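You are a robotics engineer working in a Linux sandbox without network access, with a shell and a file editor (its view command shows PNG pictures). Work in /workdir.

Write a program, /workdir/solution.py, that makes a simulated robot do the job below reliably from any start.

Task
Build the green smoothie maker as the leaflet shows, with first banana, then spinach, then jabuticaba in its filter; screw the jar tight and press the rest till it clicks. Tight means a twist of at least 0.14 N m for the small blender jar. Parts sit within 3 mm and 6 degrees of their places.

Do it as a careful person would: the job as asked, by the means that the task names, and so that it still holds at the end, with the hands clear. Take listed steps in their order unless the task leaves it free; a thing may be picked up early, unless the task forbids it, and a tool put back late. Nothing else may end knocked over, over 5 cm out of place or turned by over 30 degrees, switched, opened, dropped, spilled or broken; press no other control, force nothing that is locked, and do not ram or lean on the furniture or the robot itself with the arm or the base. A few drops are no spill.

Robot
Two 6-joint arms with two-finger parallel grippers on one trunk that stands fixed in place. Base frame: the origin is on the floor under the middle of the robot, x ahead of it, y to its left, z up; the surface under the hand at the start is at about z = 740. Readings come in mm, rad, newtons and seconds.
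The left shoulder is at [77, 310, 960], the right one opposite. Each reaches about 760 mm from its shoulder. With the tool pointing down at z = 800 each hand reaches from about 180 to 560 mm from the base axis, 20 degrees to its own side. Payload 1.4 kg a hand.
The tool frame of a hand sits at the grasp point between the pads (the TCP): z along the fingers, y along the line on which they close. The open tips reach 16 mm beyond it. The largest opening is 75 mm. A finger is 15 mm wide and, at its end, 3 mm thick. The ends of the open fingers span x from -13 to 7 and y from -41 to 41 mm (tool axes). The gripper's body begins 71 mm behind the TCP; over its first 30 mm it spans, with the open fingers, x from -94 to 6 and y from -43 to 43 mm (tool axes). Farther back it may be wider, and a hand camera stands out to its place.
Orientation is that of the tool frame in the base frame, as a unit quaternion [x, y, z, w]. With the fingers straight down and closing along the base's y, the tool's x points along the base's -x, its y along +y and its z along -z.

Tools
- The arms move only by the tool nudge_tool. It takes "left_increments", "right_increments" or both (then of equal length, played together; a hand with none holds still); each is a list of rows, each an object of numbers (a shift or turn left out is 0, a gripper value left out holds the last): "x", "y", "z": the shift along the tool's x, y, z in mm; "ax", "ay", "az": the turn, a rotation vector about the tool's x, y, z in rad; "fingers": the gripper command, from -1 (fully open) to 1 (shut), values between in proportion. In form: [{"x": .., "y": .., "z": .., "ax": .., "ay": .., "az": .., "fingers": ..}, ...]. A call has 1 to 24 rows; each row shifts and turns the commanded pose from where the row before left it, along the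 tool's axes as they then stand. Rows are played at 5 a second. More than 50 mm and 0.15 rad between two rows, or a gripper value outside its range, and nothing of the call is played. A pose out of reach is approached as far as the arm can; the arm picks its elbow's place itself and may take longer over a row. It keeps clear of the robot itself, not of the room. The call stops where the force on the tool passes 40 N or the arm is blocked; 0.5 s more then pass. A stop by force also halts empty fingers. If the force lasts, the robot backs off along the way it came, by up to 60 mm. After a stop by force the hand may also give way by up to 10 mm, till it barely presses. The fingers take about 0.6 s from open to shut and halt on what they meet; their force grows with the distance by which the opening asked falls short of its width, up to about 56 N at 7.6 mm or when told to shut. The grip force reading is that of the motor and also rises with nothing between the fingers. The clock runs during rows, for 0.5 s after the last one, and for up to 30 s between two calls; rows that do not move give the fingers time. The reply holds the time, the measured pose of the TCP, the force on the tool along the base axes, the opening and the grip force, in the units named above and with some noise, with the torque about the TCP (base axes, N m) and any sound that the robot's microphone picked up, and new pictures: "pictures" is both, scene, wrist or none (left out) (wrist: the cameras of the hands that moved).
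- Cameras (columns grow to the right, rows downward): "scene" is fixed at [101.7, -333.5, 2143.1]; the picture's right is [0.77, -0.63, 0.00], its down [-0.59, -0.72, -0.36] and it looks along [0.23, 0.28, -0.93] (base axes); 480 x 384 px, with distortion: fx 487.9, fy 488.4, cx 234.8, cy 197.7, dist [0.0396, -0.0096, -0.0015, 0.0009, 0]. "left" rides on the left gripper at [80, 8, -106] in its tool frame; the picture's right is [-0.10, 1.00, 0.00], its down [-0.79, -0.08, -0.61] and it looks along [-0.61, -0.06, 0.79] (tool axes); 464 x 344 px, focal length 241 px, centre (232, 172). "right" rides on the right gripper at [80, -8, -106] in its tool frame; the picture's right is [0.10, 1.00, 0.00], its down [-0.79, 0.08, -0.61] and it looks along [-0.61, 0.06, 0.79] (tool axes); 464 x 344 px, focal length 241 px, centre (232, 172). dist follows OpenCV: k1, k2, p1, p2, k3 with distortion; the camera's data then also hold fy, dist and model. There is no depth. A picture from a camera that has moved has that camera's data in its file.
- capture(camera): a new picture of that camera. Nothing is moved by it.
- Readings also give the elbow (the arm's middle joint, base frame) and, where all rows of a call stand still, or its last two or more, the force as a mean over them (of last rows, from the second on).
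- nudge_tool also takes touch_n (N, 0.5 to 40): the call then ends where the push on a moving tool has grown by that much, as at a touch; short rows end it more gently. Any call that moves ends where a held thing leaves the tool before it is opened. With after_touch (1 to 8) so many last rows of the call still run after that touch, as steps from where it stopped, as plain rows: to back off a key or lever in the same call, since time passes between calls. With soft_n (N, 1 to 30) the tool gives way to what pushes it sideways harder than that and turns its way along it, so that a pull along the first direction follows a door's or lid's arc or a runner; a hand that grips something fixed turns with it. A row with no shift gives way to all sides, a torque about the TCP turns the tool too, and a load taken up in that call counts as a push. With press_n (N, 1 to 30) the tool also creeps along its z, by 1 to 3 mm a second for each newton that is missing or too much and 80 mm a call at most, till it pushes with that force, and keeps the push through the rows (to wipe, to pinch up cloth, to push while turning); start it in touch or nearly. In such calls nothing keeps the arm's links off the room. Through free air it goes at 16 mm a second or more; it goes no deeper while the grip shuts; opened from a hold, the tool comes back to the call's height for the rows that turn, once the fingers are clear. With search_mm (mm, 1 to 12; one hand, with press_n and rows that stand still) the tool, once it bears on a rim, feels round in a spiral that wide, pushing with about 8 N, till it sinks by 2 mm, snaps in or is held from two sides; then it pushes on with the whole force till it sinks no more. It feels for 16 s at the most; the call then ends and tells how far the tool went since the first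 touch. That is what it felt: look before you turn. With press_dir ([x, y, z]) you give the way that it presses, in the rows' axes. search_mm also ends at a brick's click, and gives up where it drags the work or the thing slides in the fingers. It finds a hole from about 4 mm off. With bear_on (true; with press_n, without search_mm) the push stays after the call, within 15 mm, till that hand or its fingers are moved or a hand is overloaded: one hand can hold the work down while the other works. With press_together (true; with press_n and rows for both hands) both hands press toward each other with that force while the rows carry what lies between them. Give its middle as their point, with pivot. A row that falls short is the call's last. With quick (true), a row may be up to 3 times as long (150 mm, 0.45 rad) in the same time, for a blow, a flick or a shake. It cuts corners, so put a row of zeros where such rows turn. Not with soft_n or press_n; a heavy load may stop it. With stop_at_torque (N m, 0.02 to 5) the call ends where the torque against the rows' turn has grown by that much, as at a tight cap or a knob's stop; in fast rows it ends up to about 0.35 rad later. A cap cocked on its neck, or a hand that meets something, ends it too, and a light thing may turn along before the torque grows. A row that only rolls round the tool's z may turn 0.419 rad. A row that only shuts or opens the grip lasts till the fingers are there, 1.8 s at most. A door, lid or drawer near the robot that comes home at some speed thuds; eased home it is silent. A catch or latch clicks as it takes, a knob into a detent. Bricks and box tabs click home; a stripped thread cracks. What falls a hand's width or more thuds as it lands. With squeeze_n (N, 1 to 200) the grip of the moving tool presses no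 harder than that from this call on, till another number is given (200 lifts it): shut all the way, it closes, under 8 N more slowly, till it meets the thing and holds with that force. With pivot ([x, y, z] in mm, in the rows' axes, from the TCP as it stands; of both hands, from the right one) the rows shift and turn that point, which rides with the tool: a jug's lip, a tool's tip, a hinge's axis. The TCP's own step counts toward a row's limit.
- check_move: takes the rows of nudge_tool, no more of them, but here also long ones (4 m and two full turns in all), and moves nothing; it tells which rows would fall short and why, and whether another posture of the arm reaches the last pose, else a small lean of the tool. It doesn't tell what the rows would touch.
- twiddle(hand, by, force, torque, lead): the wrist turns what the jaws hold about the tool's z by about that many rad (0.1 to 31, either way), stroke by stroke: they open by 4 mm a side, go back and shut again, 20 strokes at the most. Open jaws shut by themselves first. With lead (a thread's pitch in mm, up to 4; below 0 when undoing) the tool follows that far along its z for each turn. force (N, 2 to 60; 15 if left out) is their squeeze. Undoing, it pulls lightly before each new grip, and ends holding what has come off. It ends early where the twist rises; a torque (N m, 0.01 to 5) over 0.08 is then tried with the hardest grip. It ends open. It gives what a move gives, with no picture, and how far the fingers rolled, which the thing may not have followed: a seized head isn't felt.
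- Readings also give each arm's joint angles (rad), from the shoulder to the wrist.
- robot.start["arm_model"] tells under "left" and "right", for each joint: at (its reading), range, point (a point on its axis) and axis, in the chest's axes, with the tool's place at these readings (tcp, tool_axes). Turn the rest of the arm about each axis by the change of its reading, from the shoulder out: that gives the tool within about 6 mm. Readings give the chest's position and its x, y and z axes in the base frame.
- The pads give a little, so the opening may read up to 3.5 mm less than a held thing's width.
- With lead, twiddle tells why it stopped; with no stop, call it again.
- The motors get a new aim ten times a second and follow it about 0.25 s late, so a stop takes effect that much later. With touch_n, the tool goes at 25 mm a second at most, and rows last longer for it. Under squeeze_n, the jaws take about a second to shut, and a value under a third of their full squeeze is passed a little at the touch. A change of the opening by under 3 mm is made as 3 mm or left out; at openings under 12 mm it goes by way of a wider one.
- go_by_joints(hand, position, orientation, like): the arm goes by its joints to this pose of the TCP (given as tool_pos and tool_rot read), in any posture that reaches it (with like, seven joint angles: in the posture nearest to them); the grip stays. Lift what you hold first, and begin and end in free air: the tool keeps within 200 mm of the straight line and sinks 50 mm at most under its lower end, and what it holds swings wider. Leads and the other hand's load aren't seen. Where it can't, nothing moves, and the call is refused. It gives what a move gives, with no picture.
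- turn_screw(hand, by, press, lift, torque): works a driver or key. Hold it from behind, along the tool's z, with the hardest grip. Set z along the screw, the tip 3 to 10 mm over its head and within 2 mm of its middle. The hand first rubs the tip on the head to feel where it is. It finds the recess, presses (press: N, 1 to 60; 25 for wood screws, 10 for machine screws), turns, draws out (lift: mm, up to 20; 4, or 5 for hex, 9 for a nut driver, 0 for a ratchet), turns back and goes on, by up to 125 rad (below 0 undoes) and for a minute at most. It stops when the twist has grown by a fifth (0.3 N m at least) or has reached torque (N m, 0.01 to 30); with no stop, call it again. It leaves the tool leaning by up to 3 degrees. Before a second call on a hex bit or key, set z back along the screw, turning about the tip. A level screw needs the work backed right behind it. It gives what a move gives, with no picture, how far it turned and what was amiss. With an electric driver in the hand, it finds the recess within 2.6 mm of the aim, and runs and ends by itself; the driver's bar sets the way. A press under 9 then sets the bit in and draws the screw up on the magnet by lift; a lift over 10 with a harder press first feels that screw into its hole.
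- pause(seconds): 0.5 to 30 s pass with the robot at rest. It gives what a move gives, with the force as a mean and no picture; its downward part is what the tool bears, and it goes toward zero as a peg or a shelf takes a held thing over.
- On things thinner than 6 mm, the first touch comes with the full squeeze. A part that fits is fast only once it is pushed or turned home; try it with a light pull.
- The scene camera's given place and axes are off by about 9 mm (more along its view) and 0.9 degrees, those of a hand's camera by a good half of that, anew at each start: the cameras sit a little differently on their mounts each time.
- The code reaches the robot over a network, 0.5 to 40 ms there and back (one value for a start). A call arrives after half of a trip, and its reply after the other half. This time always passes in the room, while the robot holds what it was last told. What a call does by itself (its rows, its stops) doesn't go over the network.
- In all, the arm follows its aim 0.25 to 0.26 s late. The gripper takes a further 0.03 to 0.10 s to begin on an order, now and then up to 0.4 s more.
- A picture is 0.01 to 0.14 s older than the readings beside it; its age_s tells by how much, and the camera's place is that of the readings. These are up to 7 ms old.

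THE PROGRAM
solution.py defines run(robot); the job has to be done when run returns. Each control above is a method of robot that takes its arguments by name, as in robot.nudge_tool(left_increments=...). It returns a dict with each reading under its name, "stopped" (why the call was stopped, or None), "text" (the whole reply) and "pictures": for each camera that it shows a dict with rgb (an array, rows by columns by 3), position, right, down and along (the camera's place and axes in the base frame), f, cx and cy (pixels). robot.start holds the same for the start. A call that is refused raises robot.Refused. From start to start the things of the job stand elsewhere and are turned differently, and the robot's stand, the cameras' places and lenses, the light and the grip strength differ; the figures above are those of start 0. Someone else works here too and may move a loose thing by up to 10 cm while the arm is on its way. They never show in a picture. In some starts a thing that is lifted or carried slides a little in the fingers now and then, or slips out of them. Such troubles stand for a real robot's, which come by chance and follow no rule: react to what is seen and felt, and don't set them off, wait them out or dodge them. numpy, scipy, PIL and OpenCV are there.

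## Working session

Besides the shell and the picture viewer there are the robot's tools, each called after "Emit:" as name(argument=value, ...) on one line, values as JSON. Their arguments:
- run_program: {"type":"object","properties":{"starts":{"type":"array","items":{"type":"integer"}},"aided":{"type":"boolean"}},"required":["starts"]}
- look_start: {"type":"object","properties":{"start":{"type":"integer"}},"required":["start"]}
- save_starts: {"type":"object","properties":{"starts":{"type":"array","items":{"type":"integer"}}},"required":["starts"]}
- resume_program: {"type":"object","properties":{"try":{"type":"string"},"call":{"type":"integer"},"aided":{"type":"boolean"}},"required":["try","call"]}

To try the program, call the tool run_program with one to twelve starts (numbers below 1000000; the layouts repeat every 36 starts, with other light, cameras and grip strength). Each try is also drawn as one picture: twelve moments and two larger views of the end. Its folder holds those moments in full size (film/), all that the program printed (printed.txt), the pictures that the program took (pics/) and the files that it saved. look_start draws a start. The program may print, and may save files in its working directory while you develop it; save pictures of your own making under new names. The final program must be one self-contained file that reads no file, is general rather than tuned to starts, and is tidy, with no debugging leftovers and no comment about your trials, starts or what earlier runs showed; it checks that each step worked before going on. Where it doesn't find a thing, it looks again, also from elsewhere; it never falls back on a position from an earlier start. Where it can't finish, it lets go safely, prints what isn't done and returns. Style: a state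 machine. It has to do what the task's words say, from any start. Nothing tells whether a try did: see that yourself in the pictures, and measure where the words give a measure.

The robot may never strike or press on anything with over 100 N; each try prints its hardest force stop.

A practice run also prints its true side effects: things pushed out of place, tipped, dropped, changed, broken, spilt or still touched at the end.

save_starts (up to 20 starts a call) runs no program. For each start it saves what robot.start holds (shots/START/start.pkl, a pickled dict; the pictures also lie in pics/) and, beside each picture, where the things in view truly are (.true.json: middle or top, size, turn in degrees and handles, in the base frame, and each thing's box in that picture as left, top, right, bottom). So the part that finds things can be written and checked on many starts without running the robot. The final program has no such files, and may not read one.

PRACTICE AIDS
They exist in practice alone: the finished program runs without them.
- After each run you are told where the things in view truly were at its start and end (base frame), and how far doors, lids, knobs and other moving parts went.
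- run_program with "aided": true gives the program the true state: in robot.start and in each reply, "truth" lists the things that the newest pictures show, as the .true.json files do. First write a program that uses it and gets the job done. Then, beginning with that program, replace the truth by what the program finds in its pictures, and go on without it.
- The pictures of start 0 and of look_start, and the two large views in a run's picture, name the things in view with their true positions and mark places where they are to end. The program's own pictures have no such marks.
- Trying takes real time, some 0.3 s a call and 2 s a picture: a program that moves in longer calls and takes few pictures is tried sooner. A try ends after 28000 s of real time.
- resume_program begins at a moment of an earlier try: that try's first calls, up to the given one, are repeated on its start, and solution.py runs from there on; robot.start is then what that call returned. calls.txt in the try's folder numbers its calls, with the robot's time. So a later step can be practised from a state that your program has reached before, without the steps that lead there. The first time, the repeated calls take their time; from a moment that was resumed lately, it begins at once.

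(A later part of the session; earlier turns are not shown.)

```bash
cd /workdir; cat src/a_geometry.py src/b_shapes.py
```

```text
"""Builds the smoothie maker of the leaflet, part by part, on its motor base.

All parts are round, so they are found and followed by fitting their known rims to the edges in
the hand cameras' pictures. The same fit tells how far each arm truly lies from its readings.
Lengths are in mm, in the base frame unless a name says otherwise.
"""
from dataclasses import dataclass
from itertools import product

import cv2
import numpy as np
from scipy.linalg import block_diag
from scipy.spatial.transform import Rotation

UP = np.array([0.0, 0.0, 1.0])
SIDES = ("left", "right")
TABLE_Z = 740.0
BOARD_Z = 748.0
RIB_Z = 755.0


# ---------------------------------------------------------------- geometry

def unit(v):
    return v / np.maximum(np.linalg.norm(v, axis=-1, keepdims=True), 1e-9)


def turn(rotvec):
    return cv2.Rodrigues(np.asarray(rotvec, float))[0]


def rotvec_of(rotation):
    return Rotation.from_matrix(rotation).as_rotvec()


def pose_of(rotation=np.eye(3), position=(0, 0, 0)):
    pose = np.eye(4)
    pose[:3, :3], pose[:3, 3] = rotation, position
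    return pose


def inverse(pose):
    return pose_of(pose[:3, :3].T, -pose[:3, :3].T @ pose[:3, 3])


def carry(pose, points):
    return np.asarray(points, float) @ pose[:3, :3].T + pose[:3, 3]


def shifted(pose, shift):
    return pose_of(pose[:3, :3], pose[:3, 3] + shift)


def turned_about(point, rotvec):
    """The motion that turns everything by rotvec about the point."""
    rotation = turn(rotvec)
    return pose_of(rotation, point - rotation @ point)


def displaced(pose, change):
    """The pose shifted by the first three numbers and turned in place by the last three."""
    return pose_of(turn(change[3:]) @ pose[:3, :3], pose[:3, 3] + change[:3])


def change_between(start, end):
    return np.r_[end[:3, 3] - start[:3, 3], rotvec_of(end[:3, :3] @ start[:3, :3].T)]


def twist_at(point, axes=np.eye(3)):
    """Maps a shift and a turn at the point, in these axes, to a twist about the origin."""
    return np.block([[axes, np.cross(point, axes.T).T], [np.zeros((3, 3)), axes]])


def heading(yaw):
    return np.array([np.cos(yaw), np.sin(yaw), 0.0])


def bearing(vector):
    return np.arctan2(vector[1], vector[0])


def wrapped(angle):
    return (angle + np.pi) % (2 * np.pi) - np.pi


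def tilt_of(pose):
    """Degrees between a part's axis and the vertical."""
    return np.degrees(np.arccos(np.clip(pose[2, 2], -1, 1)))


def leaning(yaw, pitch):
    """Tool axes with the fingers swung from straight down by pitch (degrees) toward yaw (rad)."""
    return turn(yaw * UP) @ turn([0, -np.radians(pitch), 0]) @ np.diag([-1.0, 1.0, -1.0])


class Chain:
    """The kinematics of one arm."""
    JOINTS = [0, 1, 3, 4, 5, 6]
    LEVER = 200.0

    def __init__(self, model, chest):
        self.home = np.array(model["at"])[self.JOINTS]
        self.limits = np.array(model["range"])[self.JOINTS]
        self.points = np.array(model["point"])[self.JOINTS] + chest
        self.axes = unit(np.array(model["axis"])[self.JOINTS])
        axes = Rotation.from_matrix(np.array(model["tool_axes"]).T).as_matrix()
        self.tool = pose_of(axes, np.array(model["tcp"]) + chest)

    def forward(self, angles):
        """The tool's pose, and a point on each joint's axis and its direction."""
        pose, points, axes = np.eye(4), [], []
        for point, axis, change in zip(self.points, self.axes, angles - self.home):
            points.append(carry(pose, point))
            axes.append(pose[:3, :3] @ axis)
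            pose = pose @ turned_about(point, axis * change)
        return pose @ self.tool, np.array(points), np.array(axes)

    def solve(self, goal, angles, offset):
        """The joint angles nearest to the goal, and by how much they miss it."""
        for _ in range(60):
            pose, points, axes = self.forward(angles)
            miss = change_between(pose, goal) * np.repeat([1, self.LEVER], 3)
            if np.linalg.norm(miss) < 0.02:
                break
            slopes = np.hstack([np.cross(axes, pose[:3, 3] - points), self.LEVER * axes])
            step = np.linalg.solve(slopes @ slopes.T + 10 * np.eye(6), slopes @ miss)
            angles = np.clip(angles + step * min(1, 0.3 / np.abs(step).max()), *self.limits.T + offset)
        return angles, np.linalg.norm(miss)


# ---------------------------------------------------------------- the parts

class Shape:
    """A round part. Its profile runs anticlockwise through corners (radius, height above the foot)."""

    def __init__(self, colour, rests_at, profile, housing=()):
        self.colour, self.rests_at, self.profile = colour, rests_at, np.array(profile, float)
        self.radius, self.height = self.profile.max(0)
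        sides = np.roll(self.profile, -1, 0) - self.profile
        normals = unit(sides[:, ::-1] * (1, -1))
        rims, walls = [], []
        for i, (corner, side, before, after) in enumerate(zip(self.profile, sides, np.roll(normals, 1, 0), normals)):
            if corner[0] > 0 and before[0] * after[1] > before[1] * after[0]:
                angles = np.linspace(0, 2 * np.pi, int(max(24, 1.7 * corner[0])), endpoint=False)
                rims += [(*corner, *before, *after, angle, i) for angle in angles]
            if after[0] > 0.1:
                count = int(np.clip(np.linalg.norm(side) / 2.5, 1, 30))
                walls += [(*(corner + side * (k + 0.5) / count), *after, i + 100) for k in range(count)]
        rims, self.walls = np.array(rims), np.array(walls)
        self.rims, self.before, self.after = (spun(rims[:, k:k + 2], rims[:, 6]) for k in (0, 2, 4))
        self.rim_labels = rims[:, 7]
        core = np.abs(self.profile - 0.3 * (normals + np.roll(normals, 1, 0)) * (self.profile[:, :1] > 0))
        self.own = np.c_[core, np.roll(core, -1, 0)]
        self.skin = np.vstack([self.own[:0 if colour == "glass" else None]] + [(*a, *b) for a, b in zip(housing, housing[1:])])

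    def edges(self, eye):
        """Points on the edges as seen from eye, the way across each edge, and whether that way leads outward."""
        faces = sum((((eye - self.rims) * normals).sum(1) > 0).astype(int) for normals in (self.before, self.after))
        kept = (faces == 1) | (faces == 2) & ((self.before * self.after).sum(1) < 0.5)
        rims = self.rims[kept]
        across = unit(np.cross(np.cross(UP, rims), eye - rims))
        across *= np.sign((across * (self.before + self.after)[kept]).sum(1) + 1e-9)[:, None]
        radius, z, out, up = self.walls.T[:4]
        graze = (radius - up * (eye[2] - z) / out) / np.hypot(*eye[:2])
        walls, graze = np.tile(self.walls[abs(graze) < 1], (2, 1)), np.arccos(graze[abs(graze) < 1])
        angles = bearing(eye) + np.r_[graze, -graze]
        self.labels = np.r_[self.rim_labels[kept], walls[:, 4]].astype(int)
        return (np.vstack([rims, spun(walls[:, :2], angles)]), np.vstack([across, spun(walls[:, 2:4], angles)]),
                np.r_[faces[kept] == 1, np.ones(len(walls), bool)])


def spun(flat, angles):
    return np.c_[flat[:, 0] * np.cos(angles), flat[:, 0] * np.sin(angles), flat[:, 1]]


def ball(radius):
    angles = np.linspace(0, np.pi, 13)
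    return np.round(radius * np.c_[np.sin(angles), 1 - np.cos(angles)], 3)


def hidden_by(faces, pose, points):
    """Which points, in a camera's frame, lie behind these cone faces of a part that stands at pose."""
    starts, eye = carry(inverse(pose), points), inverse(pose)[:3, 3]
    rays = eye - starts
    r0, z0, r1, z1 = faces.T[:, :, None]
    rise = z1 - z0 + 1e-3
    radius, growth = r0 + (r1 - r0) * (starts[:, 2] - z0) / rise, (r1 - r0) * rays[:, 2] / rise
    a = (rays[:, :2] ** 2).sum(1) - growth ** 2
    b = (rays[:, :2] * starts[:, :2]).sum(1) - radius * growth
    room = b ** 2 - a * ((starts[:, :2] ** 2).sum(1) - radius ** 2)
    cuts = (np.sqrt(np.abs(room)) * np.array([-1, 1])[:, None, None] - b) / (a + 1e-9)
    along = (starts[:, 2] + cuts * rays[:, 2] - z0) / rise
    return ((room > 0) & (cuts > 0) & (cuts < 1) & (along >= 0) & (along <= 1)).any((0, 1))


SHAPES = {
    "base": Shape("black", TABLE_Z, [(50.4, 92.6), (54.6, 92), (54.5, 106), (53.2, 106), (50.4, 103)],
                  housing=[(66, 0), (66, 70), (57, 90), (0, 90)]),
    "clutch": Shape("orange", BOARD_Z, [(0, 0), (12.8, 0), (12.8, 10), (11.8, 17), (0, 17)]),
    "pad": Shape("blue", RIB_Z, [(18.6, 0), (49.9, 0), (49.9, 6), (18.6, 6)]),
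    "collar": Shape("black", BOARD_Z, [(16.7, 0), (47.4, 0), (49.3, 2), (49.3, 42), (42.7, 42), (40.7, 40), (40.7, 16), (16.7, 16)]),
    "impeller": Shape("metal", BOARD_Z, [(0, 0), (39.7, 0), (39.7, 4), (7, 4), (7, 22), (0, 22)]),
    "gasket": Shape("red", RIB_Z, [(31.6, 0), (39, 0), (40.1, 1.2), (40.1, 4), (31.6, 4)]),
    "jar": Shape("glass", BOARD_Z, [(0, 0), (36, 0), (39.5, 3.5), (39, 25), (50.6, 150), (0, 150)]),
    "filter": Shape("white", BOARD_Z, [(18.3, 0), (30.4, 0), (30.4, 17), (19.1, 17), (19.1, 125), (21, 125), (21, 139), (18.3, 139)]),
    "banana": Shape("yellow", BOARD_Z, [(0, 0), (12, 0), (13.9, 2), (13.9, 38), (12, 40), (0, 40)]),
    "spinach": Shape("green", BOARD_Z + 2, ball(14.3)),
    "jabuticaba": Shape("purple", BOARD_Z + 2, ball(13.1)),
    "lid": Shape("black", BOARD_Z, [(17, 0), (44, 0), (48, 4), (48, 8), (52.7, 8), (52.7, 13), (24, 13), (24, 27), (18.5, 27), (17, 25.5)]),
    "cap": Shape("white", BOARD_Z, [(0, 0), (16.5, 0), (16.5, 13), (20.5, 13), (20.5, 27), (19.4, 28), (0, 28)]),
}
```

```bash
cd /workdir; cat src/c_vision.py src/d_belief.py
```

```text
# ---------------------------------------------------------------- pictures

# One finger's outline as its camera sees it: tool x, distance from the gripping face, tool z.
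FINGER = np.array([(-47.1, 1.4, -38), (-31.7, 0.8, -18), (-14.5, -0.2, 2), (-2.8, -0.3, 14.5), (6.9, 0, 15.2),
                   (7.5, 2.3, 15), (7.9, 4.7, 0), (7.9, 6.9, -12), (8.3, 10.5, -22), (8.4, 18, -40)])
FINGER_ROOT = np.array([(8, 28, -66), (8, -2, -66), (-70, -2, -66)])
PALM = np.array([(8, -70, -57), (8, 70, -57), (8, 70, -100), (8, -70, -100)])

# Weights on log(red / green), log(blue / green) and log(brightness): a clear border of the colour is a step of 1.
HUES = {"black": (0, 0, -2.5), "blue": (-2, 2, 0), "red": (2.5, 0, 0), "orange": (2, -2, 0), "yellow": (-5, -7, 0),
        "green": (-3, -2, -0.5), "purple": (2.5, 2.5, -0.5), "white": (-7, 7, 0), "glass": (-9, 9, 0)}


def sample(image, spots):
    spots = spots.astype(np.float32)
    return cv2.remap(image, spots[..., 0], spots[..., 1], cv2.INTER_LINEAR, borderMode=cv2.BORDER_REPLICATE)


def blurred(image, width):
    return cv2.GaussianBlur(image, (0, 0), width)


def gradient(image):
    return [cv2.Sobel(image, cv2.CV_32F, 1 - k, k) / 8 for k in (0, 1)]


def peak_offsets(steps, strength, score):
    """Per row, where the strength peaks at the best-scored step, between the steps."""
    rows, best = np.arange(len(score)), score[:, 1:-1].argmax(1) + 1
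    before, at, after = (strength[rows, best + k] for k in (-1, 0, 1))
    between = np.clip(0.5 * (before - after) / np.minimum(before - 2 * at + after, -1e-6), -0.5, 0.5)
    return steps[best] + between * (steps[1] - steps[0]), best


class Picture:
    """A hand camera's picture, prepared for finding edges. Points are given in the camera's frame."""

    def __init__(self, data):
        self.focal, self.centre = data["f"], np.array([data["cx"], data["cy"]])
        axes = Rotation.from_matrix(np.array([data["right"], data["down"], data["along"]]).T).as_matrix()
        self.given_pose = pose_of(axes, data["position"])
        self.rgb = blurred(data["rgb"].astype(np.float32), 0.6)
        self.rgb *= 120 / np.percentile(self.rgb[:200].mean(2), 70)
        logs = np.log(blurred(self.rgb, 0.7) + 8)
        self.logs = np.dstack([logs[..., 0] - logs[..., 1], logs[..., 2] - logs[..., 1], logs.max(2)])
        self.covered = np.zeros(self.rgb.shape[:2], bool)
        self.fields = {}

    def project(self, points):
        return points[..., :2] / np.maximum(points[..., 2:], 1) * self.focal + self.centre

    def normals(self, points, across):
        """The ways across the edges, in the picture."""
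        rays = unit(points)
        return unit((across - rays * (across * rays).sum(1, keepdims=True))[:, :2])

    def slopes(self, points, normals, about=0):
        """How each point's picture moves along its normal with a shift, and with a turn about a point."""
        push = np.c_[normals, -(normals * points[:, :2]).sum(1) / points[:, 2]] * self.focal / points[:, 2:]
        return np.c_[push, np.cross(points - about, push)]

    def shows(self, spots):
        """Which spots lie in the picture and beside the gripper."""
        height, width = self.covered.shape
        column, row = np.clip(spots[..., 0], 0, width - 1), np.clip(spots[..., 1], 0, height - 1)
        inside = (column > 2) & (column < width - 3) & (row > 2) & (row < height - 3)
        return inside & ~self.covered[row.astype(int), column.astype(int)]

    def cover_gripper(self, mount, opening):
        mask = np.zeros(self.covered.shape, np.uint8)
        pieces = [PALM]
        for sign in (1, -1):
            for piece in (FINGER[1:8], np.vstack([FINGER[[0, 1, 7, 8, 9]], FINGER_ROOT])):
                pieces.append((piece + (0, opening / 2, 0)) * (1, sign, 1))
        for piece in pieces:
            corners = self.project(carry(inverse(mount), piece)).round().astype(np.int32)
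            cv2.fillConvexPoly(mask, cv2.convexHull(corners), 1)
        self.covered = cv2.dilate(mask, np.ones((7, 7), np.uint8)) > 0

    def hue(self, colour):
        return self.logs @ np.float32(HUES[colour])

    def field(self, colour):
        """Per pixel, the way out of the colour; without a colour, the way across any edge, at twice its angle."""
        if colour not in self.fields:
            if colour:
                field = -3.2 * np.dstack(gradient(blurred(self.hue(colour), 0.7)))
            else:
                right, down = gradient(np.sqrt(self.rgb + 4))
                field = np.dstack([(right ** 2 - down ** 2).sum(2), 2 * (right * down).sum(2)]) / 0.15
            field = field / np.sqrt(0.25 + (field ** 2).sum(2, keepdims=True))
            self.fields[colour] = blurred(field * ~self.covered[..., None], 0.9)
        return self.fields[colour]

    def match(self, spots, normals, outward, colour):
        """How well edges with these normals lie at each set of spots, from 0 to about 1."""
        doubled = np.c_[normals[:, 0] ** 2 - normals[:, 1] ** 2, 2 * normals[:, 0] * normals[:, 1]]
        shown = self.shows(spots)
        total = 0.5 * ((sample(self.field(None), spots) * doubled).sum(2) * shown).sum(1)
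        if outward.any():
            along = (sample(self.field(colour), spots[:, outward]) * normals[outward]).sum(2)
            total += (along * shown[:, outward]).sum(1)
        weights = 0.5 + outward
        return total / (0.7 * shown @ weights + 0.3 * weights.sum())

    def nearest_edges(self, spots, normals, outward, colour, reach):
        """How far along its normal from each spot an edge lies, and how clear that edge is (0 to 1)."""
        steps = np.arange(-reach - 0.5, reach + 0.6, 0.5)
        beside = np.c_[-normals[:, 1], normals[:, 0]][:, None]

        def step_in(image, span):
            return sum(sign * sample(image, spots[:, None] + k * beside + normals[:, None] * (steps[:, None] - sign * span))
                       for k in (-1, 0, 1) for sign in (1, -1)) / 3

        strength = np.linalg.norm(step_in(self.rgb, 0.6), axis=-1) / 12
        level = sample(self.rgb, spots[:, None] + normals[:, None] * steps[:, None]).mean(2)
        clear = np.clip((strength * np.sqrt(120 / (level + 10)) - 0.25) / 0.6, 0, 1)
        score = np.tanh(strength / 1.5)
        if outward.any():
            fall = step_in(self.hue(colour), 1.5)[outward]
            if colour == "glass":
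                strength[outward], clear[outward], score[outward] = fall, 1, 1
            clear[outward] *= np.clip((fall - 0.15) / 0.35, 0, 1)
            score[outward] *= np.tanh(np.maximum(fall, 0))
        clear *= (strength >= np.roll(strength, 1, 1)) & (strength > np.roll(strength, -1, 1))
        offsets, best = peak_offsets(steps, strength, score * (clear > 0) * np.exp(-0.5 * (steps / (0.7 * reach)) ** 2))
        return offsets, clear[np.arange(len(best)), best]


def fit_mount(pictures, mount, opening):
    """Where the camera truly sits on the tool, from the open fingers' outlines. Also the share that fits."""
    share = (np.arange(7)[:, None, None] + 0.5) / 7
    along = np.tile(np.diff(FINGER, axis=0), (7, 1))
    points = (FINGER[:-1] + share * np.diff(FINGER, axis=0)).reshape(-1, 3) + (0, opening / 2, 0)
    points = carry(inverse(mount), np.vstack([points, points * (1, -1, 1)]))
    along = np.vstack([along, -along * (1, -1, 1)]) @ mount[:3, :3]
    lens, light = pictures[0], np.mean([np.sqrt(p.rgb.mean(2) + 4) for p in pictures], 0)
    normals = lens.normals(points, np.cross(along, points))
    shifts = np.array(list(product(np.arange(-15, 15.1, 1.5), repeat=3)))
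    spots = lens.project(points + shifts[:, None])
    steps = sample(light, spots + 2 * normals) - sample(light, spots - 2 * normals)
    error = np.r_[shifts[np.minimum(steps, 2.5).sum(1).argmax()], 0, 0, 0]
    prior = np.diag(1 / np.r_[[4.0] * 3, [0.008] * 3] ** 2)
    for reach in (4, 3, 3, 2, 2, 1.5):
        moved = carry(pose_of(turn(error[3:]), error[:3]), points)
        normals, steps = lens.normals(moved, np.cross(along, moved)), np.arange(-reach - 0.5, reach + 0.6, 0.5)
        line = lens.project(moved)[:, None] + normals[:, None] * steps[:, None]
        strength = sample(light, line + 0.5 * normals[:, None]) - sample(light, line - 0.5 * normals[:, None])
        offsets, _ = peak_offsets(steps, strength, strength)
        weights = (strength.max(1) > 0.25) / (1 + (4 * offsets / reach) ** 2)
        slopes = lens.slopes(moved, normals)
        weighted = slopes.T * weights / 0.5
        error += np.linalg.solve(weighted @ slopes + prior, weighted @ offsets - prior @ error)
    return mount @ inverse(pose_of(turn(error[3:]), error[:3])), weights.mean()


# ---------------------------------------------------------------- where things are

ERRORS = 12 * len(SIDES) + 6 * len(SHAPES)


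def spread(flat, up=None, tilt=0.0):
    """Standard deviations of a pose: sideways, upward, and of its tilt in degrees."""
    return np.r_[flat, flat, flat if up is None else up, np.radians([tilt, tilt, tilt])]


class Part:
    """A part, placed in the frame of what carries it: the room (None), the base or a hand."""

    def __init__(self, name, slot):
        self.name, self.shape, self.slot = name, SHAPES[name], slot
        self.carrier, self.local = None, None

    @property
    def found(self):
        return self.local is not None

    @property
    def frame(self):
        return self.carrier.pose if self.carrier else np.eye(4)

    @property
    def pose(self):
        return self.frame @ self.local

    @property
    def foot(self):
        return self.pose[:3, 3]

    def motion(self):
        """The twist that each of the estimate's errors gives this part."""
        motion = self.carrier.motion() if self.carrier else np.zeros((6, ERRORS))
        motion[:, self.slot] = twist_at(self.foot, self.frame[:3, :3])
        return motion

    def correct(self, change):
        if self.found:
            self.local = displaced(self.local, change)


class Limb:
    """An arm's readings, and how far its joints truly stand from them: by a steady offset and by play."""
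    OFFSET = np.radians(3.0)
    TIP_ERROR = 3.5
    PLAY = np.radians([0.25, 0.15, 0.2, 0.25, 0.3, 0.3])

    def __init__(self, side, start, slot):
        self.side, self.slot = side, slot
        self.chain = Chain(start["arm_model"][side], np.array(start["chest position"]))
        self.offset, self.play = np.zeros(6), np.zeros(6)
        self.read(start)
        self.given_mount = inverse(self.reading) @ Picture(start["pictures"][side]).given_pose
        self.mount = self.given_mount

    def read(self, reply):
        self.reading = pose_of(Rotation.from_quat(reply[self.side + "_tool_rot"]).as_matrix(),
                               reply[self.side + "_tool_pos"])
        self.angles = np.array(reply[self.side + "_joint angles"])[Chain.JOINTS]
        self.opening = reply[self.side + "_grip_width"]
        self.force = np.array(reply[self.side + "_ft_force"])

    def skew(self, angles):
        """The motion from where the tool is read to where it is, at these joint angles."""
        return self.chain.forward(angles + self.offset + self.play)[0] @ inverse(self.chain.forward(angles)[0])

    @property
    def pose(self):
        return self.skew(self.angles) @ self.reading

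    @property
    def camera(self):
        return self.pose @ self.mount

    def motion(self):
        _, points, axes = self.chain.forward(self.angles + self.offset + self.play)
        motion = np.zeros((6, ERRORS))
        motion[:, self.slot] = np.tile(np.c_[np.cross(points, axes), axes].T, 2)
        return motion

    def correct(self, change):
        self.offset, self.play = self.offset + change[:6], self.play + change[6:]


@dataclass
class Sighting:
    """A part fitted to a picture: the change to its pose before the camera, and how good the fit is."""
    change: np.ndarray
    information: np.ndarray
    share: float
    shown: float


class Belief:
    """The parts' poses and the arms' errors, with their joint uncertainty (a Kalman filter)."""

    def __init__(self, limbs):
        self.limbs = limbs
        self.parts = {name: Part(name, slice(24 + 6 * i, 30 + 6 * i)) for i, name in enumerate(SHAPES)}
        self.doubt = np.zeros((ERRORS, ERRORS))
        for limb in limbs:
            shift = np.linalg.solve(twist_at(limb.pose[:3, 3]), limb.motion()[:, limb.slot])[:3, :6] / limb.TIP_ERROR
            self.doubt[limb.slot, limb.slot] = block_diag(np.linalg.inv(np.eye(6) / limb.OFFSET ** 2 + shift.T @ shift),
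                                                          np.diag(limb.PLAY ** 2))

    def put(self, part, pose, deviations, carrier=None):
        """Starts the part's estimate anew, at a pose in its carrier's frame."""
        part.carrier, part.local = carrier, pose
        self.doubt[part.slot], self.doubt[:, part.slot] = 0, 0
        self.loosen(part, deviations)

    def loosen(self, part, deviations):
        """Allows for the part having moved; the deviations are in its own axes."""
        axes = np.kron(np.eye(2), part.local[:3, :3])
        self.doubt[part.slot, part.slot] += axes @ np.diag(np.square(deviations)) @ axes.T

    def note_move(self, limb, turned):
        """A joint's play is taken up anew whenever it turns."""
        kept = np.exp(-(turned / 0.08) ** 2)
        play = slice(limb.slot.start + 6, limb.slot.stop)
        limb.play = limb.play * kept
        self.doubt[play] *= kept[:, None]
        self.doubt[:, play] *= kept
        self.doubt[limb.slot, limb.slot] += np.diag(np.r_[(0.01 * turned) ** 2, np.minimum(np.abs(turned), limb.PLAY) ** 2])

    def before(self, limb, part):
        """The part's pose before the camera, how it depends on the errors, and the doubt about it."""
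        camera = limb.camera
        pose = inverse(camera) @ part.pose
        slopes = np.linalg.solve(twist_at(part.foot, camera[:3, :3]), part.motion() - limb.motion())
        doubt = slopes @ self.doubt @ slopes.T + np.diag(spread(0.25, tilt=0.6) ** 2)
        doubt[:3, :3] += np.outer(0.004 * pose[:3, 3], 0.004 * pose[:3, 3])
        return pose, slopes, doubt

    def edges(self, part, pose, others):
        """The part's edges that nothing hides, with the part at this pose before the camera."""
        points, across, outward = part.shape.edges(inverse(pose)[:3, 3])
        points, across = carry(pose, points), across @ pose[:3, :3].T
        free = points[:, 2] > 40
        for shape, place in others + [(part.shape, pose)]:
            free &= ~hidden_by(shape.skin, place, points)
            if shape.colour == part.shape.colour:
                outward &= ~hidden_by(shape.own, place, 2 * (points + 1.5 * across))
        self.labels = part.shape.labels[free]
        return points[free], across[free], outward[free] & (part.shape.colour in HUES)

    def neighbours(self, limb, part, pose):
        """The shapes and poses, before the camera, of the parts that lie about the same way."""
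        to_camera, middle = inverse(limb.camera), carry(pose, part.shape.height / 2 * UP)
        near = []
        for other in self.parts.values():
            if other.found and other is not part:
                place = to_camera @ other.pose
                if np.linalg.norm(np.cross(carry(place, other.shape.height / 2 * UP), unit(middle))) < 170:
                    near.append((other.shape, place))
        return near

    def rough_fit(self, picture, part, pose, doubt, others):
        """The change, among those that the doubt allows, that lays the most edges on the picture's."""
        points, across, outward = (a[::2] for a in self.edges(part, pose, others))
        if len(points) < 8:
            return np.zeros(6), 0.0
        normals = picture.normals(points, across)
        root = np.linalg.cholesky(doubt)
        moves = picture.slopes(points, normals, pose[:3, 3]) @ root
        sizes, ways = np.linalg.eigh(moves.T @ moves / len(points))
        counts, pitch = np.full(6, ERRORS), 1.3
        while np.prod(2.0 * counts + 1) > 30000:
            counts, pitch = (3.2 * np.sqrt(np.abs(sizes)) / pitch + 0.3).astype(int), pitch * 1.1
        grid = np.stack(np.meshgrid(*[np.arange(-n, n + 1) * 3.2 / (n + 0.5) for n in counts]), -1).reshape(-1, 6)
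        grid = grid[(grid ** 2).sum(1) < 3.6 ** 2]
        changes = (grid @ (root @ ways).T).astype(np.float32)
        levers = np.cross(np.eye(3)[:, None], points - pose[:3, 3]).astype(np.float32)
        moved = points.astype(np.float32) + changes[:, None, :3] + np.tensordot(changes[:, 3:], levers, 1)
        scores = picture.match(picture.project(moved), normals, outward, part.shape.colour)
        best = (scores - 0.004 * (grid ** 2).sum(1)).argmax()
        return changes[best].astype(float), scores[best]

    def fit(self, limb, picture, part):
        """Fits the part to the picture, near where it is believed to be."""
        pose, _, doubt = self.before(limb, part)
        others, prior = self.neighbours(limb, part, pose), np.linalg.inv(doubt)
        change, score = self.rough_fit(picture, part, pose, doubt, others)
        share = shown = 0.0
        information = np.zeros((6, 6))
        for reach in (4, 3, 3, 2, 2, 1.5) if score > 0.1 else ():
            place = displaced(pose, change)
            points, across, outward = self.edges(part, place, others)
            seen = picture.shows(picture.project(points))
            if seen.sum() < 15:
                return Sighting(change, information, 0.0, 0.0)
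            points, across, outward = points[seen], across[seen], outward[seen]
            normals = picture.normals(points, across)
            offsets, clear = picture.nearest_edges(picture.project(points), normals, outward, part.shape.colour, reach)
            worth = np.where(outward, 1, 0.4)
            weights = worth * clear / (1 + (offsets / (0.25 * reach + 0.3)) ** 2) ** 2
            slopes = picture.slopes(points, normals, place[:3, 3])
            information = 2 * slopes.T * weights @ slopes
            change = change + np.linalg.solve(information + prior, 2 * slopes.T * weights @ offsets - prior @ change)
            share, shown = weights.sum() / worth.sum(), seen.mean()
        return Sighting(change, information, share, shown)

    def accept(self, limb, part, sighting):
        """Corrects all estimates by a sighting."""
        pose, slopes, doubt = self.before(limb, part)
        gain = self.doubt @ slopes.T @ np.linalg.inv(doubt)
        goal, miss = displaced(pose, slopes @ gain @ sighting.change), sighting.change
        for _ in range(3):
            for thing in [*self.limbs, *self.parts.values()]:
                thing.correct(gain[thing.slot] @ miss)
            miss = change_between(inverse(limb.camera) @ part.pose, goal)
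        self.doubt -= gain @ (doubt - np.linalg.inv(np.linalg.inv(doubt) + sighting.information)) @ gain.T
        self.doubt = (self.doubt + self.doubt.T) / 2

    def shown_share(self, limb, picture, part):
        """How much of the part's outline the picture should show."""
        pose = inverse(limb.camera) @ part.pose
        if pose[2, 3] < 0 or np.linalg.norm(pose[:3, 3]) > 600:
            return 0.0
        points = self.edges(part, pose, self.neighbours(limb, part, pose))[0]
        return picture.shows(picture.project(points)).sum() / len(self.edges(part, pose, [])[0].tolist() or [0])

    def search(self, limb, picture, part, places):
        """Seeks the part anew around each of these places, and leaves it at the one that fits best."""
        best = Sighting(np.zeros(6), np.zeros((6, 6)), 0.0, 0.0), places[0]
        for place in places:
            self.put(part, pose_of(position=place), spread(22, 0.5, 0.3))
            if self.shown_share(limb, picture, part) > 0.15:
                sighting = self.fit(limb, picture, part)
                if sighting.shown > 0.5 and sighting.share > best[0].share:
                    best = sighting, place
        self.put(part, pose_of(position=best[1]), spread(22, 0.5, 0.3))
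        return best[0]
```

```bash
cd /workdir; cat src/e_arm.py dev0.py
```

```text
# ---------------------------------------------------------------- moving an arm

STILL = [{}, {}]
OPEN = 75.0


def fingers_for(opening):
    return float(np.clip(1 - 2 * opening / OPEN, -1, 1))


def between(start, goal, share):
    return displaced(start, share * change_between(start, goal))


def rows_along(poses, times):
    """Rows for nudge_tool that ease along the poses, which take these times (in rows) to reach."""
    count = int(times[-1] + 2.5)
    speeds = np.minimum(np.minimum(np.arange(count) + 1, count - np.arange(count)), 3)
    marks = np.interp(np.cumsum(speeds) / speeds.sum() * times[-1], times, np.arange(len(poses))) * (1 - 1e-9)
    stops = poses[:1] + [between(poses[int(mark)], poses[int(mark) + 1], mark % 1) for mark in marks]
    steps = [change_between(np.eye(4), inverse(start) @ goal) for start, goal in zip(stops, stops[1:])]
    return [dict(zip(("x", "y", "z", "ax", "ay", "az"), step)) for step in steps]


class Arm(Limb):
    """An arm that is sent to true poses."""
    STICTION = np.array([0.003, 0.0055, 0.0045, 0.0045, 0.0035, 0.0035])   # rad by which a joint trails its aim

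    def __init__(self, robot, side, slot):
        super().__init__(side, robot.start, slot)
        self.robot, self.belief, self.reply = robot, None, robot.start
        self.lag = np.zeros(6)

    def nudge(self, rows, **options):
        """Plays the rows, and tells why they were stopped (None if they were not)."""
        for first in range(0, len(rows), 24):
            last = first + 24 >= len(rows)
            batch = [{key: float(value) for key, value in row.items()} for row in rows[first:first + 24]]
            self.reply = self.robot.nudge_tool(**{self.side + "_increments": batch},
                                               **{k: v for k, v in options.items() if last or k != "pictures"})
            for limb in self.belief.limbs:
                before = limb.angles
                limb.read(self.reply)
                self.belief.note_move(limb, limb.angles - before)
            if self.reply["stopped"]:
                break
        return self.reply["stopped"]

    def angles_for(self, goal, near=None):
        """The joint readings at which the tool truly stands at the goal, and by how much it misses that."""
        error = self.offset + self.play
        model_goal = goal @ inverse(self.pose) @ self.chain.forward(self.angles + error)[0]
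        angles, miss = self.chain.solve(model_goal, (self.angles if near is None else near) + error, error)
        return angles - error, miss

    def reaches(self, goal):
        angles, miss = self.angles_for(goal)
        return miss < 0.5 and angles[2] > 0.75 and (np.abs(angles[:, None] - self.chain.limits) > 0.06).all()

    def go(self, *goals, pace=35, opening=None, **options):
        """Moves the tool through these true poses, by at most pace mm a row, and lets it come to rest."""
        angles, lag = self.angles, self.lag
        commands = [angles + lag]
        for start, goal in zip((self.pose, *goals), goals):
            count = int(np.linalg.norm(change_between(start, goal) * np.repeat([1, 200], 3)) / 25) + 1
            for share in np.arange(1, count + 1) / count:
                ahead = self.angles_for(between(start, goal, share), angles)[0]
                lag = np.clip(lag + 4 * (ahead - angles), -self.STICTION, self.STICTION)
                commands += [angles + lag, ahead + lag]
                angles = ahead
        stopped = self.follow(commands, pace, opening, **options)
        if np.abs(commands[-1] - commands[0]).max() > 0.12 and pace > 6:
            self.rest()
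        self.lag = np.zeros(6) if stopped else np.clip(commands[-1] - self.angles, -self.STICTION, self.STICTION)
        return stopped

    def follow(self, commands, pace, opening=None, **options):
        """Leads the motors' aim along these joint angles."""
        poses = [self.chain.forward(angles)[0] for angles in commands]
        steps = np.array([change_between(*pair) for pair in zip(poses, poses[1:])])
        lengths = np.c_[np.linalg.norm(steps[:, :3], axis=1), 300 * np.linalg.norm(steps[:, 3:], axis=1),
                        280 * np.abs(np.diff(commands, axis=0))]
        rows = rows_along(poses, np.r_[0, np.cumsum(lengths.max(1) + 1e-3)] / pace)
        if opening is not None:
            rows[0]["fingers"] = fingers_for(opening)
        return self.nudge(rows + STILL, **options)

    def rest(self):
        for _ in range(5):
            before = self.angles
            self.nudge([{}])
            if np.abs(self.angles - before).max() < 0.01:
                break

    def settle(self, goal, within=0.9, pace=15, **options):
        """Moves to a true pose, and makes up for what the soft joints fall short."""
        for attempt in range(4):
            stopped = self.go(goal, pace=3 if attempt else pace, **options)
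            miss = change_between(self.pose, goal)
            if stopped or np.linalg.norm(miss * (1, 1, 0.5, 50, 50, 50)) < within:
                break
        return stopped

    def set_fingers(self, opening, **options):
        return self.nudge([{"fingers": fingers_for(opening)}] + STILL, **options)

    def picture(self):
        picture = Picture(self.robot.capture(camera=self.side)["pictures"][self.side])
        picture.cover_gripper(self.mount, self.opening)
        return picture

    def toward(self, point):
        """The yaw at which this arm faces the point."""
        return bearing(point - self.chain.points[0])


# ================================================================ development harness
import pickle, base64, zlib, time
np.set_printoptions(precision=1, suppress=True, linewidth=200)
NAMES={'green motor base':'base','jar pad':'pad','impeller plate':'impeller','gasket':'gasket','filter tube':'filter','banana chunk':'banana','frozen spinach ball':'spinach','frozen jabuticaba':'jabuticaba','drive clutch':'clutch','jar collar':'collar','small blender jar':'jar','black jar lid':'lid','filler cap':'cap'}
TRUTH={}
import builtins
OUT=[]
def print(*a,**k):
    OUT.append(' '.join(str(x) for x in a).replace('  ',' ').replace('[ ','['))
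def true_foot(n):
    t=TRUTH[n]; p=np.array(t['centre'],float)-UP*SHAPES[n].height/2; a=np.radians(t['yaw'])
    if n=='base': p+=4*heading(a+np.pi/2)
    if n=='jar': p-=19*heading(a)
    return p
class Spy:
    def __init__(s,robot):
        s.r=robot; s.start=robot.start; s.Refused=robot.Refused; s.n=0; s.last=None; s.verbose=False; s.note(robot.start)
    def note(s,o):
        for t in o.get('truth') or []:
            if t['name'] in NAMES: TRUTH[NAMES[t['name']]]=dict(t,call=s.n)
    def __getattr__(s,name):
        f=getattr(s.r,name)
        def call(**kw):
            o=f(**kw); s.n+=1; s.note(o)
            if name=='capture': s.last=o['pictures'][kw['camera']]
            else:
                extra=[l for l in o['text'].split('\n') if not l.startswith(('left_','right_','t:','chest','left joints','right joints'))]
                opts={k:v for k,v in kw.items() if 'increments' not in k and k!='press_dir'}
                if s.verbose or o['stopped'] or opts or extra:
                    side='left' if 'left_increments' in kw or kw.get('hand')=='left' else 'right'
                    print('   #%d t%.0f'%(s.n,o['t']),side[0],opts,'f',np.array(o[side+'_ft_force']),'tq',np.round(o[side+'_wrist_torque'],2).tolist(),'w',o[side+'_grip_width'],'gf',o[side+'_gripper_force'],'p',np.array(o[side+'_tool_pos']),'|',' '.join(extra)[:400])
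            return o
        return call
def dump(B):
    return dict(doubt=B.doubt.copy(),limbs={l.side:dict(offset=l.offset,play=l.play,mount=l.mount,given_mount=l.given_mount,chain=dict(l.chain.__dict__),angles=l.angles,reading=l.reading,opening=l.opening) for l in B.limbs},
                parts={n:(getattr(p.carrier,'name',getattr(p.carrier,'side',None)),p.local) for n,p in B.parts.items()})
def restore(st,robot=None):
    arms=[]
    for i,side in enumerate(SIDES):
        a=Arm.__new__(Arm); a.__dict__.update(st['limbs'][side]); d=a.chain; a.chain=Chain.__new__(Chain); a.chain.__dict__.update(d)
        a.side,a.slot,a.robot,a.lag=side,slice(12*i,12*i+12),robot,np.zeros(6)
        if robot and side+'_tool_pos' in robot.start: a.read(robot.start); a.reply=robot.start
        arms.append(a)
    B=Belief(arms); B.doubt=st['doubt'].copy(); car={**B.parts,'left':arms[0],'right':arms[1],None:None}
    for n,(c,l) in st['parts'].items(): B.parts[n].carrier,B.parts[n].local=car[c],l
    for a in arms: a.belief=B
    return B
LOG=[]; MARKS={}
def mark(B,name):
    r=B.limbs[0].robot; MARKS[name]=dict(call=r.n,state=dump(B),truth=dict(TRUTH)); pickle.dump(MARKS,open('marks.pkl','wb')); print('MARK',name,r.n)
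def look(arm,*names,least=.3):
    B=arm.belief; pic=arm.picture(); before=dump(B); out=[]
    for n in names or [n for n,p in B.parts.items() if p.found]:
        p=B.parts[n]
        if not p.found or B.shown_share(arm,pic,p)<(.2 if names else .45): continue
        s=B.fit(arm,pic,p); out.append('%s %.2f %s'%(n[:4],s.share,(arm.camera[:3,:3]@s.change[:3]).round(1)) if names else '%s %.2f'%(n[:4],s.share))
        if s.share>least: B.accept(arm,p,s)
        elif p.carrier is None and n in TRUTH and np.linalg.norm((true_foot(n)-p.foot)[:2])>8:
            print('MOVED',n); B.put(p,pose_of(position=true_foot(n)*(1,1,0)+UP*p.shape.rests_at),spread(1,.3,.2))
    LOG.append(dict(call=arm.robot.n,side=arm.side,pic=arm.robot.last,before=before,after=dump(B),truth=dict(TRUTH),names=names))
    print('look%d #%d'%(len(LOG)-1,arm.robot.n),arm.side[0],' '.join(out))
def tell(B,*names):
    for n in names:
        p=B.parts[n]; t=TRUTH.get(n)
        print('  ',n,'est',p.foot,'tilt %.1f'%tilt_of(p.pose),*(('true',true_foot(n),'tilt',t['tilt'],'yaw',t['yaw'],'@',t['call'],'rel base',true_foot(n)-true_foot('base')) if t else ()))
def begin(robot):
    r=Spy(robot)
    if 'SAVED' in globals():
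        m=pickle.loads(zlib.decompress(base64.b64decode(SAVED))); TRUTH.update({**m['truth'],**TRUTH}); r.n=m['call']; return restore(m['state'],r)
    arms=[Arm(r,s,slice(12*i,12*i+12)) for i,s in enumerate(SIDES)]; B=Belief(arms)
    for a in arms: a.belief=B; a.mount,q=fit_mount([Picture(r.start['pictures'][a.side])],a.given_mount,75)
    return B
def run(robot):
    B=begin(robot); t0=time.perf_counter()
    try: experiment(B,*B.limbs,B.parts)
    except Exception:
        import traceback; print(traceback.format_exc())
    finally: pickle.dump(LOG,open('log.pkl','wb')); print('real s %.0f cpu %.0f'%(time.perf_counter()-t0,time.process_time())); open('log.txt','w').write('\n'.join(OUT)+'\n')
def tool(yaw,pitch,p): return pose_of(leaning(yaw,pitch),p)
def grasp_on(foot,yaw,pitch,aside,low,ahead=0):
    """tool pose whose finger tips' lowest corner is low above the foot"""
    R=leaning(yaw,pitch); tip=R@(2,0,12); corner=R@(7,0,15.2)
    return pose_of(R,foot+aside*R[:,1]+ahead*heading(yaw)-tip*(1,1,0)+UP*(low-corner[2]))
def attach(arm,part):
    arm.belief.put(part,inverse(arm.pose)@part.pose,spread(2.5,tilt=3),arm)
def detach(arm,part,carrier=None,dev=spread(3,tilt=3),pose=None):
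    pose=part.pose if pose is None else pose
    arm.belief.put(part,inverse(carrier.pose)@pose if carrier else pose,dev,carrier)
def tool_for(arm,part,foot,yaw=None):
    """tool pose that holds the part upright at foot"""
    axis=part.pose[:3,2]; R=turn(np.cross(axis,UP))@arm.pose[:3,:3]
    if yaw is not None: R=turn(UP*wrapped(yaw-bearing(np.cross(R[:,1],UP))))@R
    return pose_of(R,foot-R@part.local[:3,3])
def least_pitch(arm,f,lo=0):
    return next(p for p in range(lo,95,2) if all(arm.reaches(g) for g in f(p)))
def survey(B,L,R,P):
    for a,p in ((L,(330,300,1000)),(R,(330,-300,1010))):
        a.go(tool(0,0,p)); a.picture()
    for n in TRUTH: B.put(P[n],pose_of(position=true_foot(n)*(1,1,0)+UP*P[n].shape.rests_at),spread(.7,.3,.2))
    look(L); look(R)
    L.go(tool(-.4,20,(440,130,990))); look(L)
    for n in TRUTH:
        if not P[n].found: B.put(P[n],pose_of(position=true_foot(n)*(1,1,0)+UP*P[n].shape.rests_at),spread(.7,.3,.2))
def pick(a,part,pitch,aside,low,opening,squeeze,yaw=None,hover=50,ahead=0,lift=30):
    g=lambda: grasp_on(part.foot,a.toward(part.foot+aside*heading(a.toward(part.foot)+np.pi/2)) if yaw is None else yaw,pitch,aside,low,ahead)
    a.go(shifted(g(),UP*(hover+70)),shifted(g(),UP*hover),opening=opening); look(a)
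    a.go(shifted(g(),UP*(part.shape.height-low+8)),pace=20); look(a,part.name)
    a.settle(g(),pace=6); look(a,part.name); print('miss',change_between(a.pose,g())[:3])
    a.set_fingers(0,squeeze_n=squeeze); attach(a,part)
    a.go(shifted(a.pose,UP*lift),pace=10); look(a,part.name); tell(a.belief,part.name)
def bring(a,part,z,high=50,looks=2,refs=('base',)):
    base=a.belief.parts['base']; yaw=a.toward(base.foot+(a.pose[:3,3]-part.foot)@a.pose[:3,1]*heading(a.toward(base.foot)+np.pi/2))
    at=lambda h: tool_for(a,part,base.foot+UP*h,yaw)
    a.go(shifted(a.pose,UP*max(0,at(z+high)[2,3]-a.pose[2,3])),at(z+high)); look(a,*refs,part.name)
    for k in range(looks):
        a.settle(at(z)); look(a,*refs,part.name); tell(a.belief,part.name); print('   est rel',part.foot-base.foot)
    return at
def press(a,n,rows=10,**kw):
    return a.nudge([{}]*rows,press_n=n,press_dir=[float(x) for x in -a.reading[2,:3]],**kw)
def pitch_for(a,base,zs,aside=0,low=4,lo=0):
    p=least_pitch(a,lambda p:[grasp_on(base.foot+UP*z,a.toward(base.foot+aside*heading(a.toward(base.foot)+np.pi/2)),p,aside,low) for z in zs],lo); print('pitch',p); return p
```

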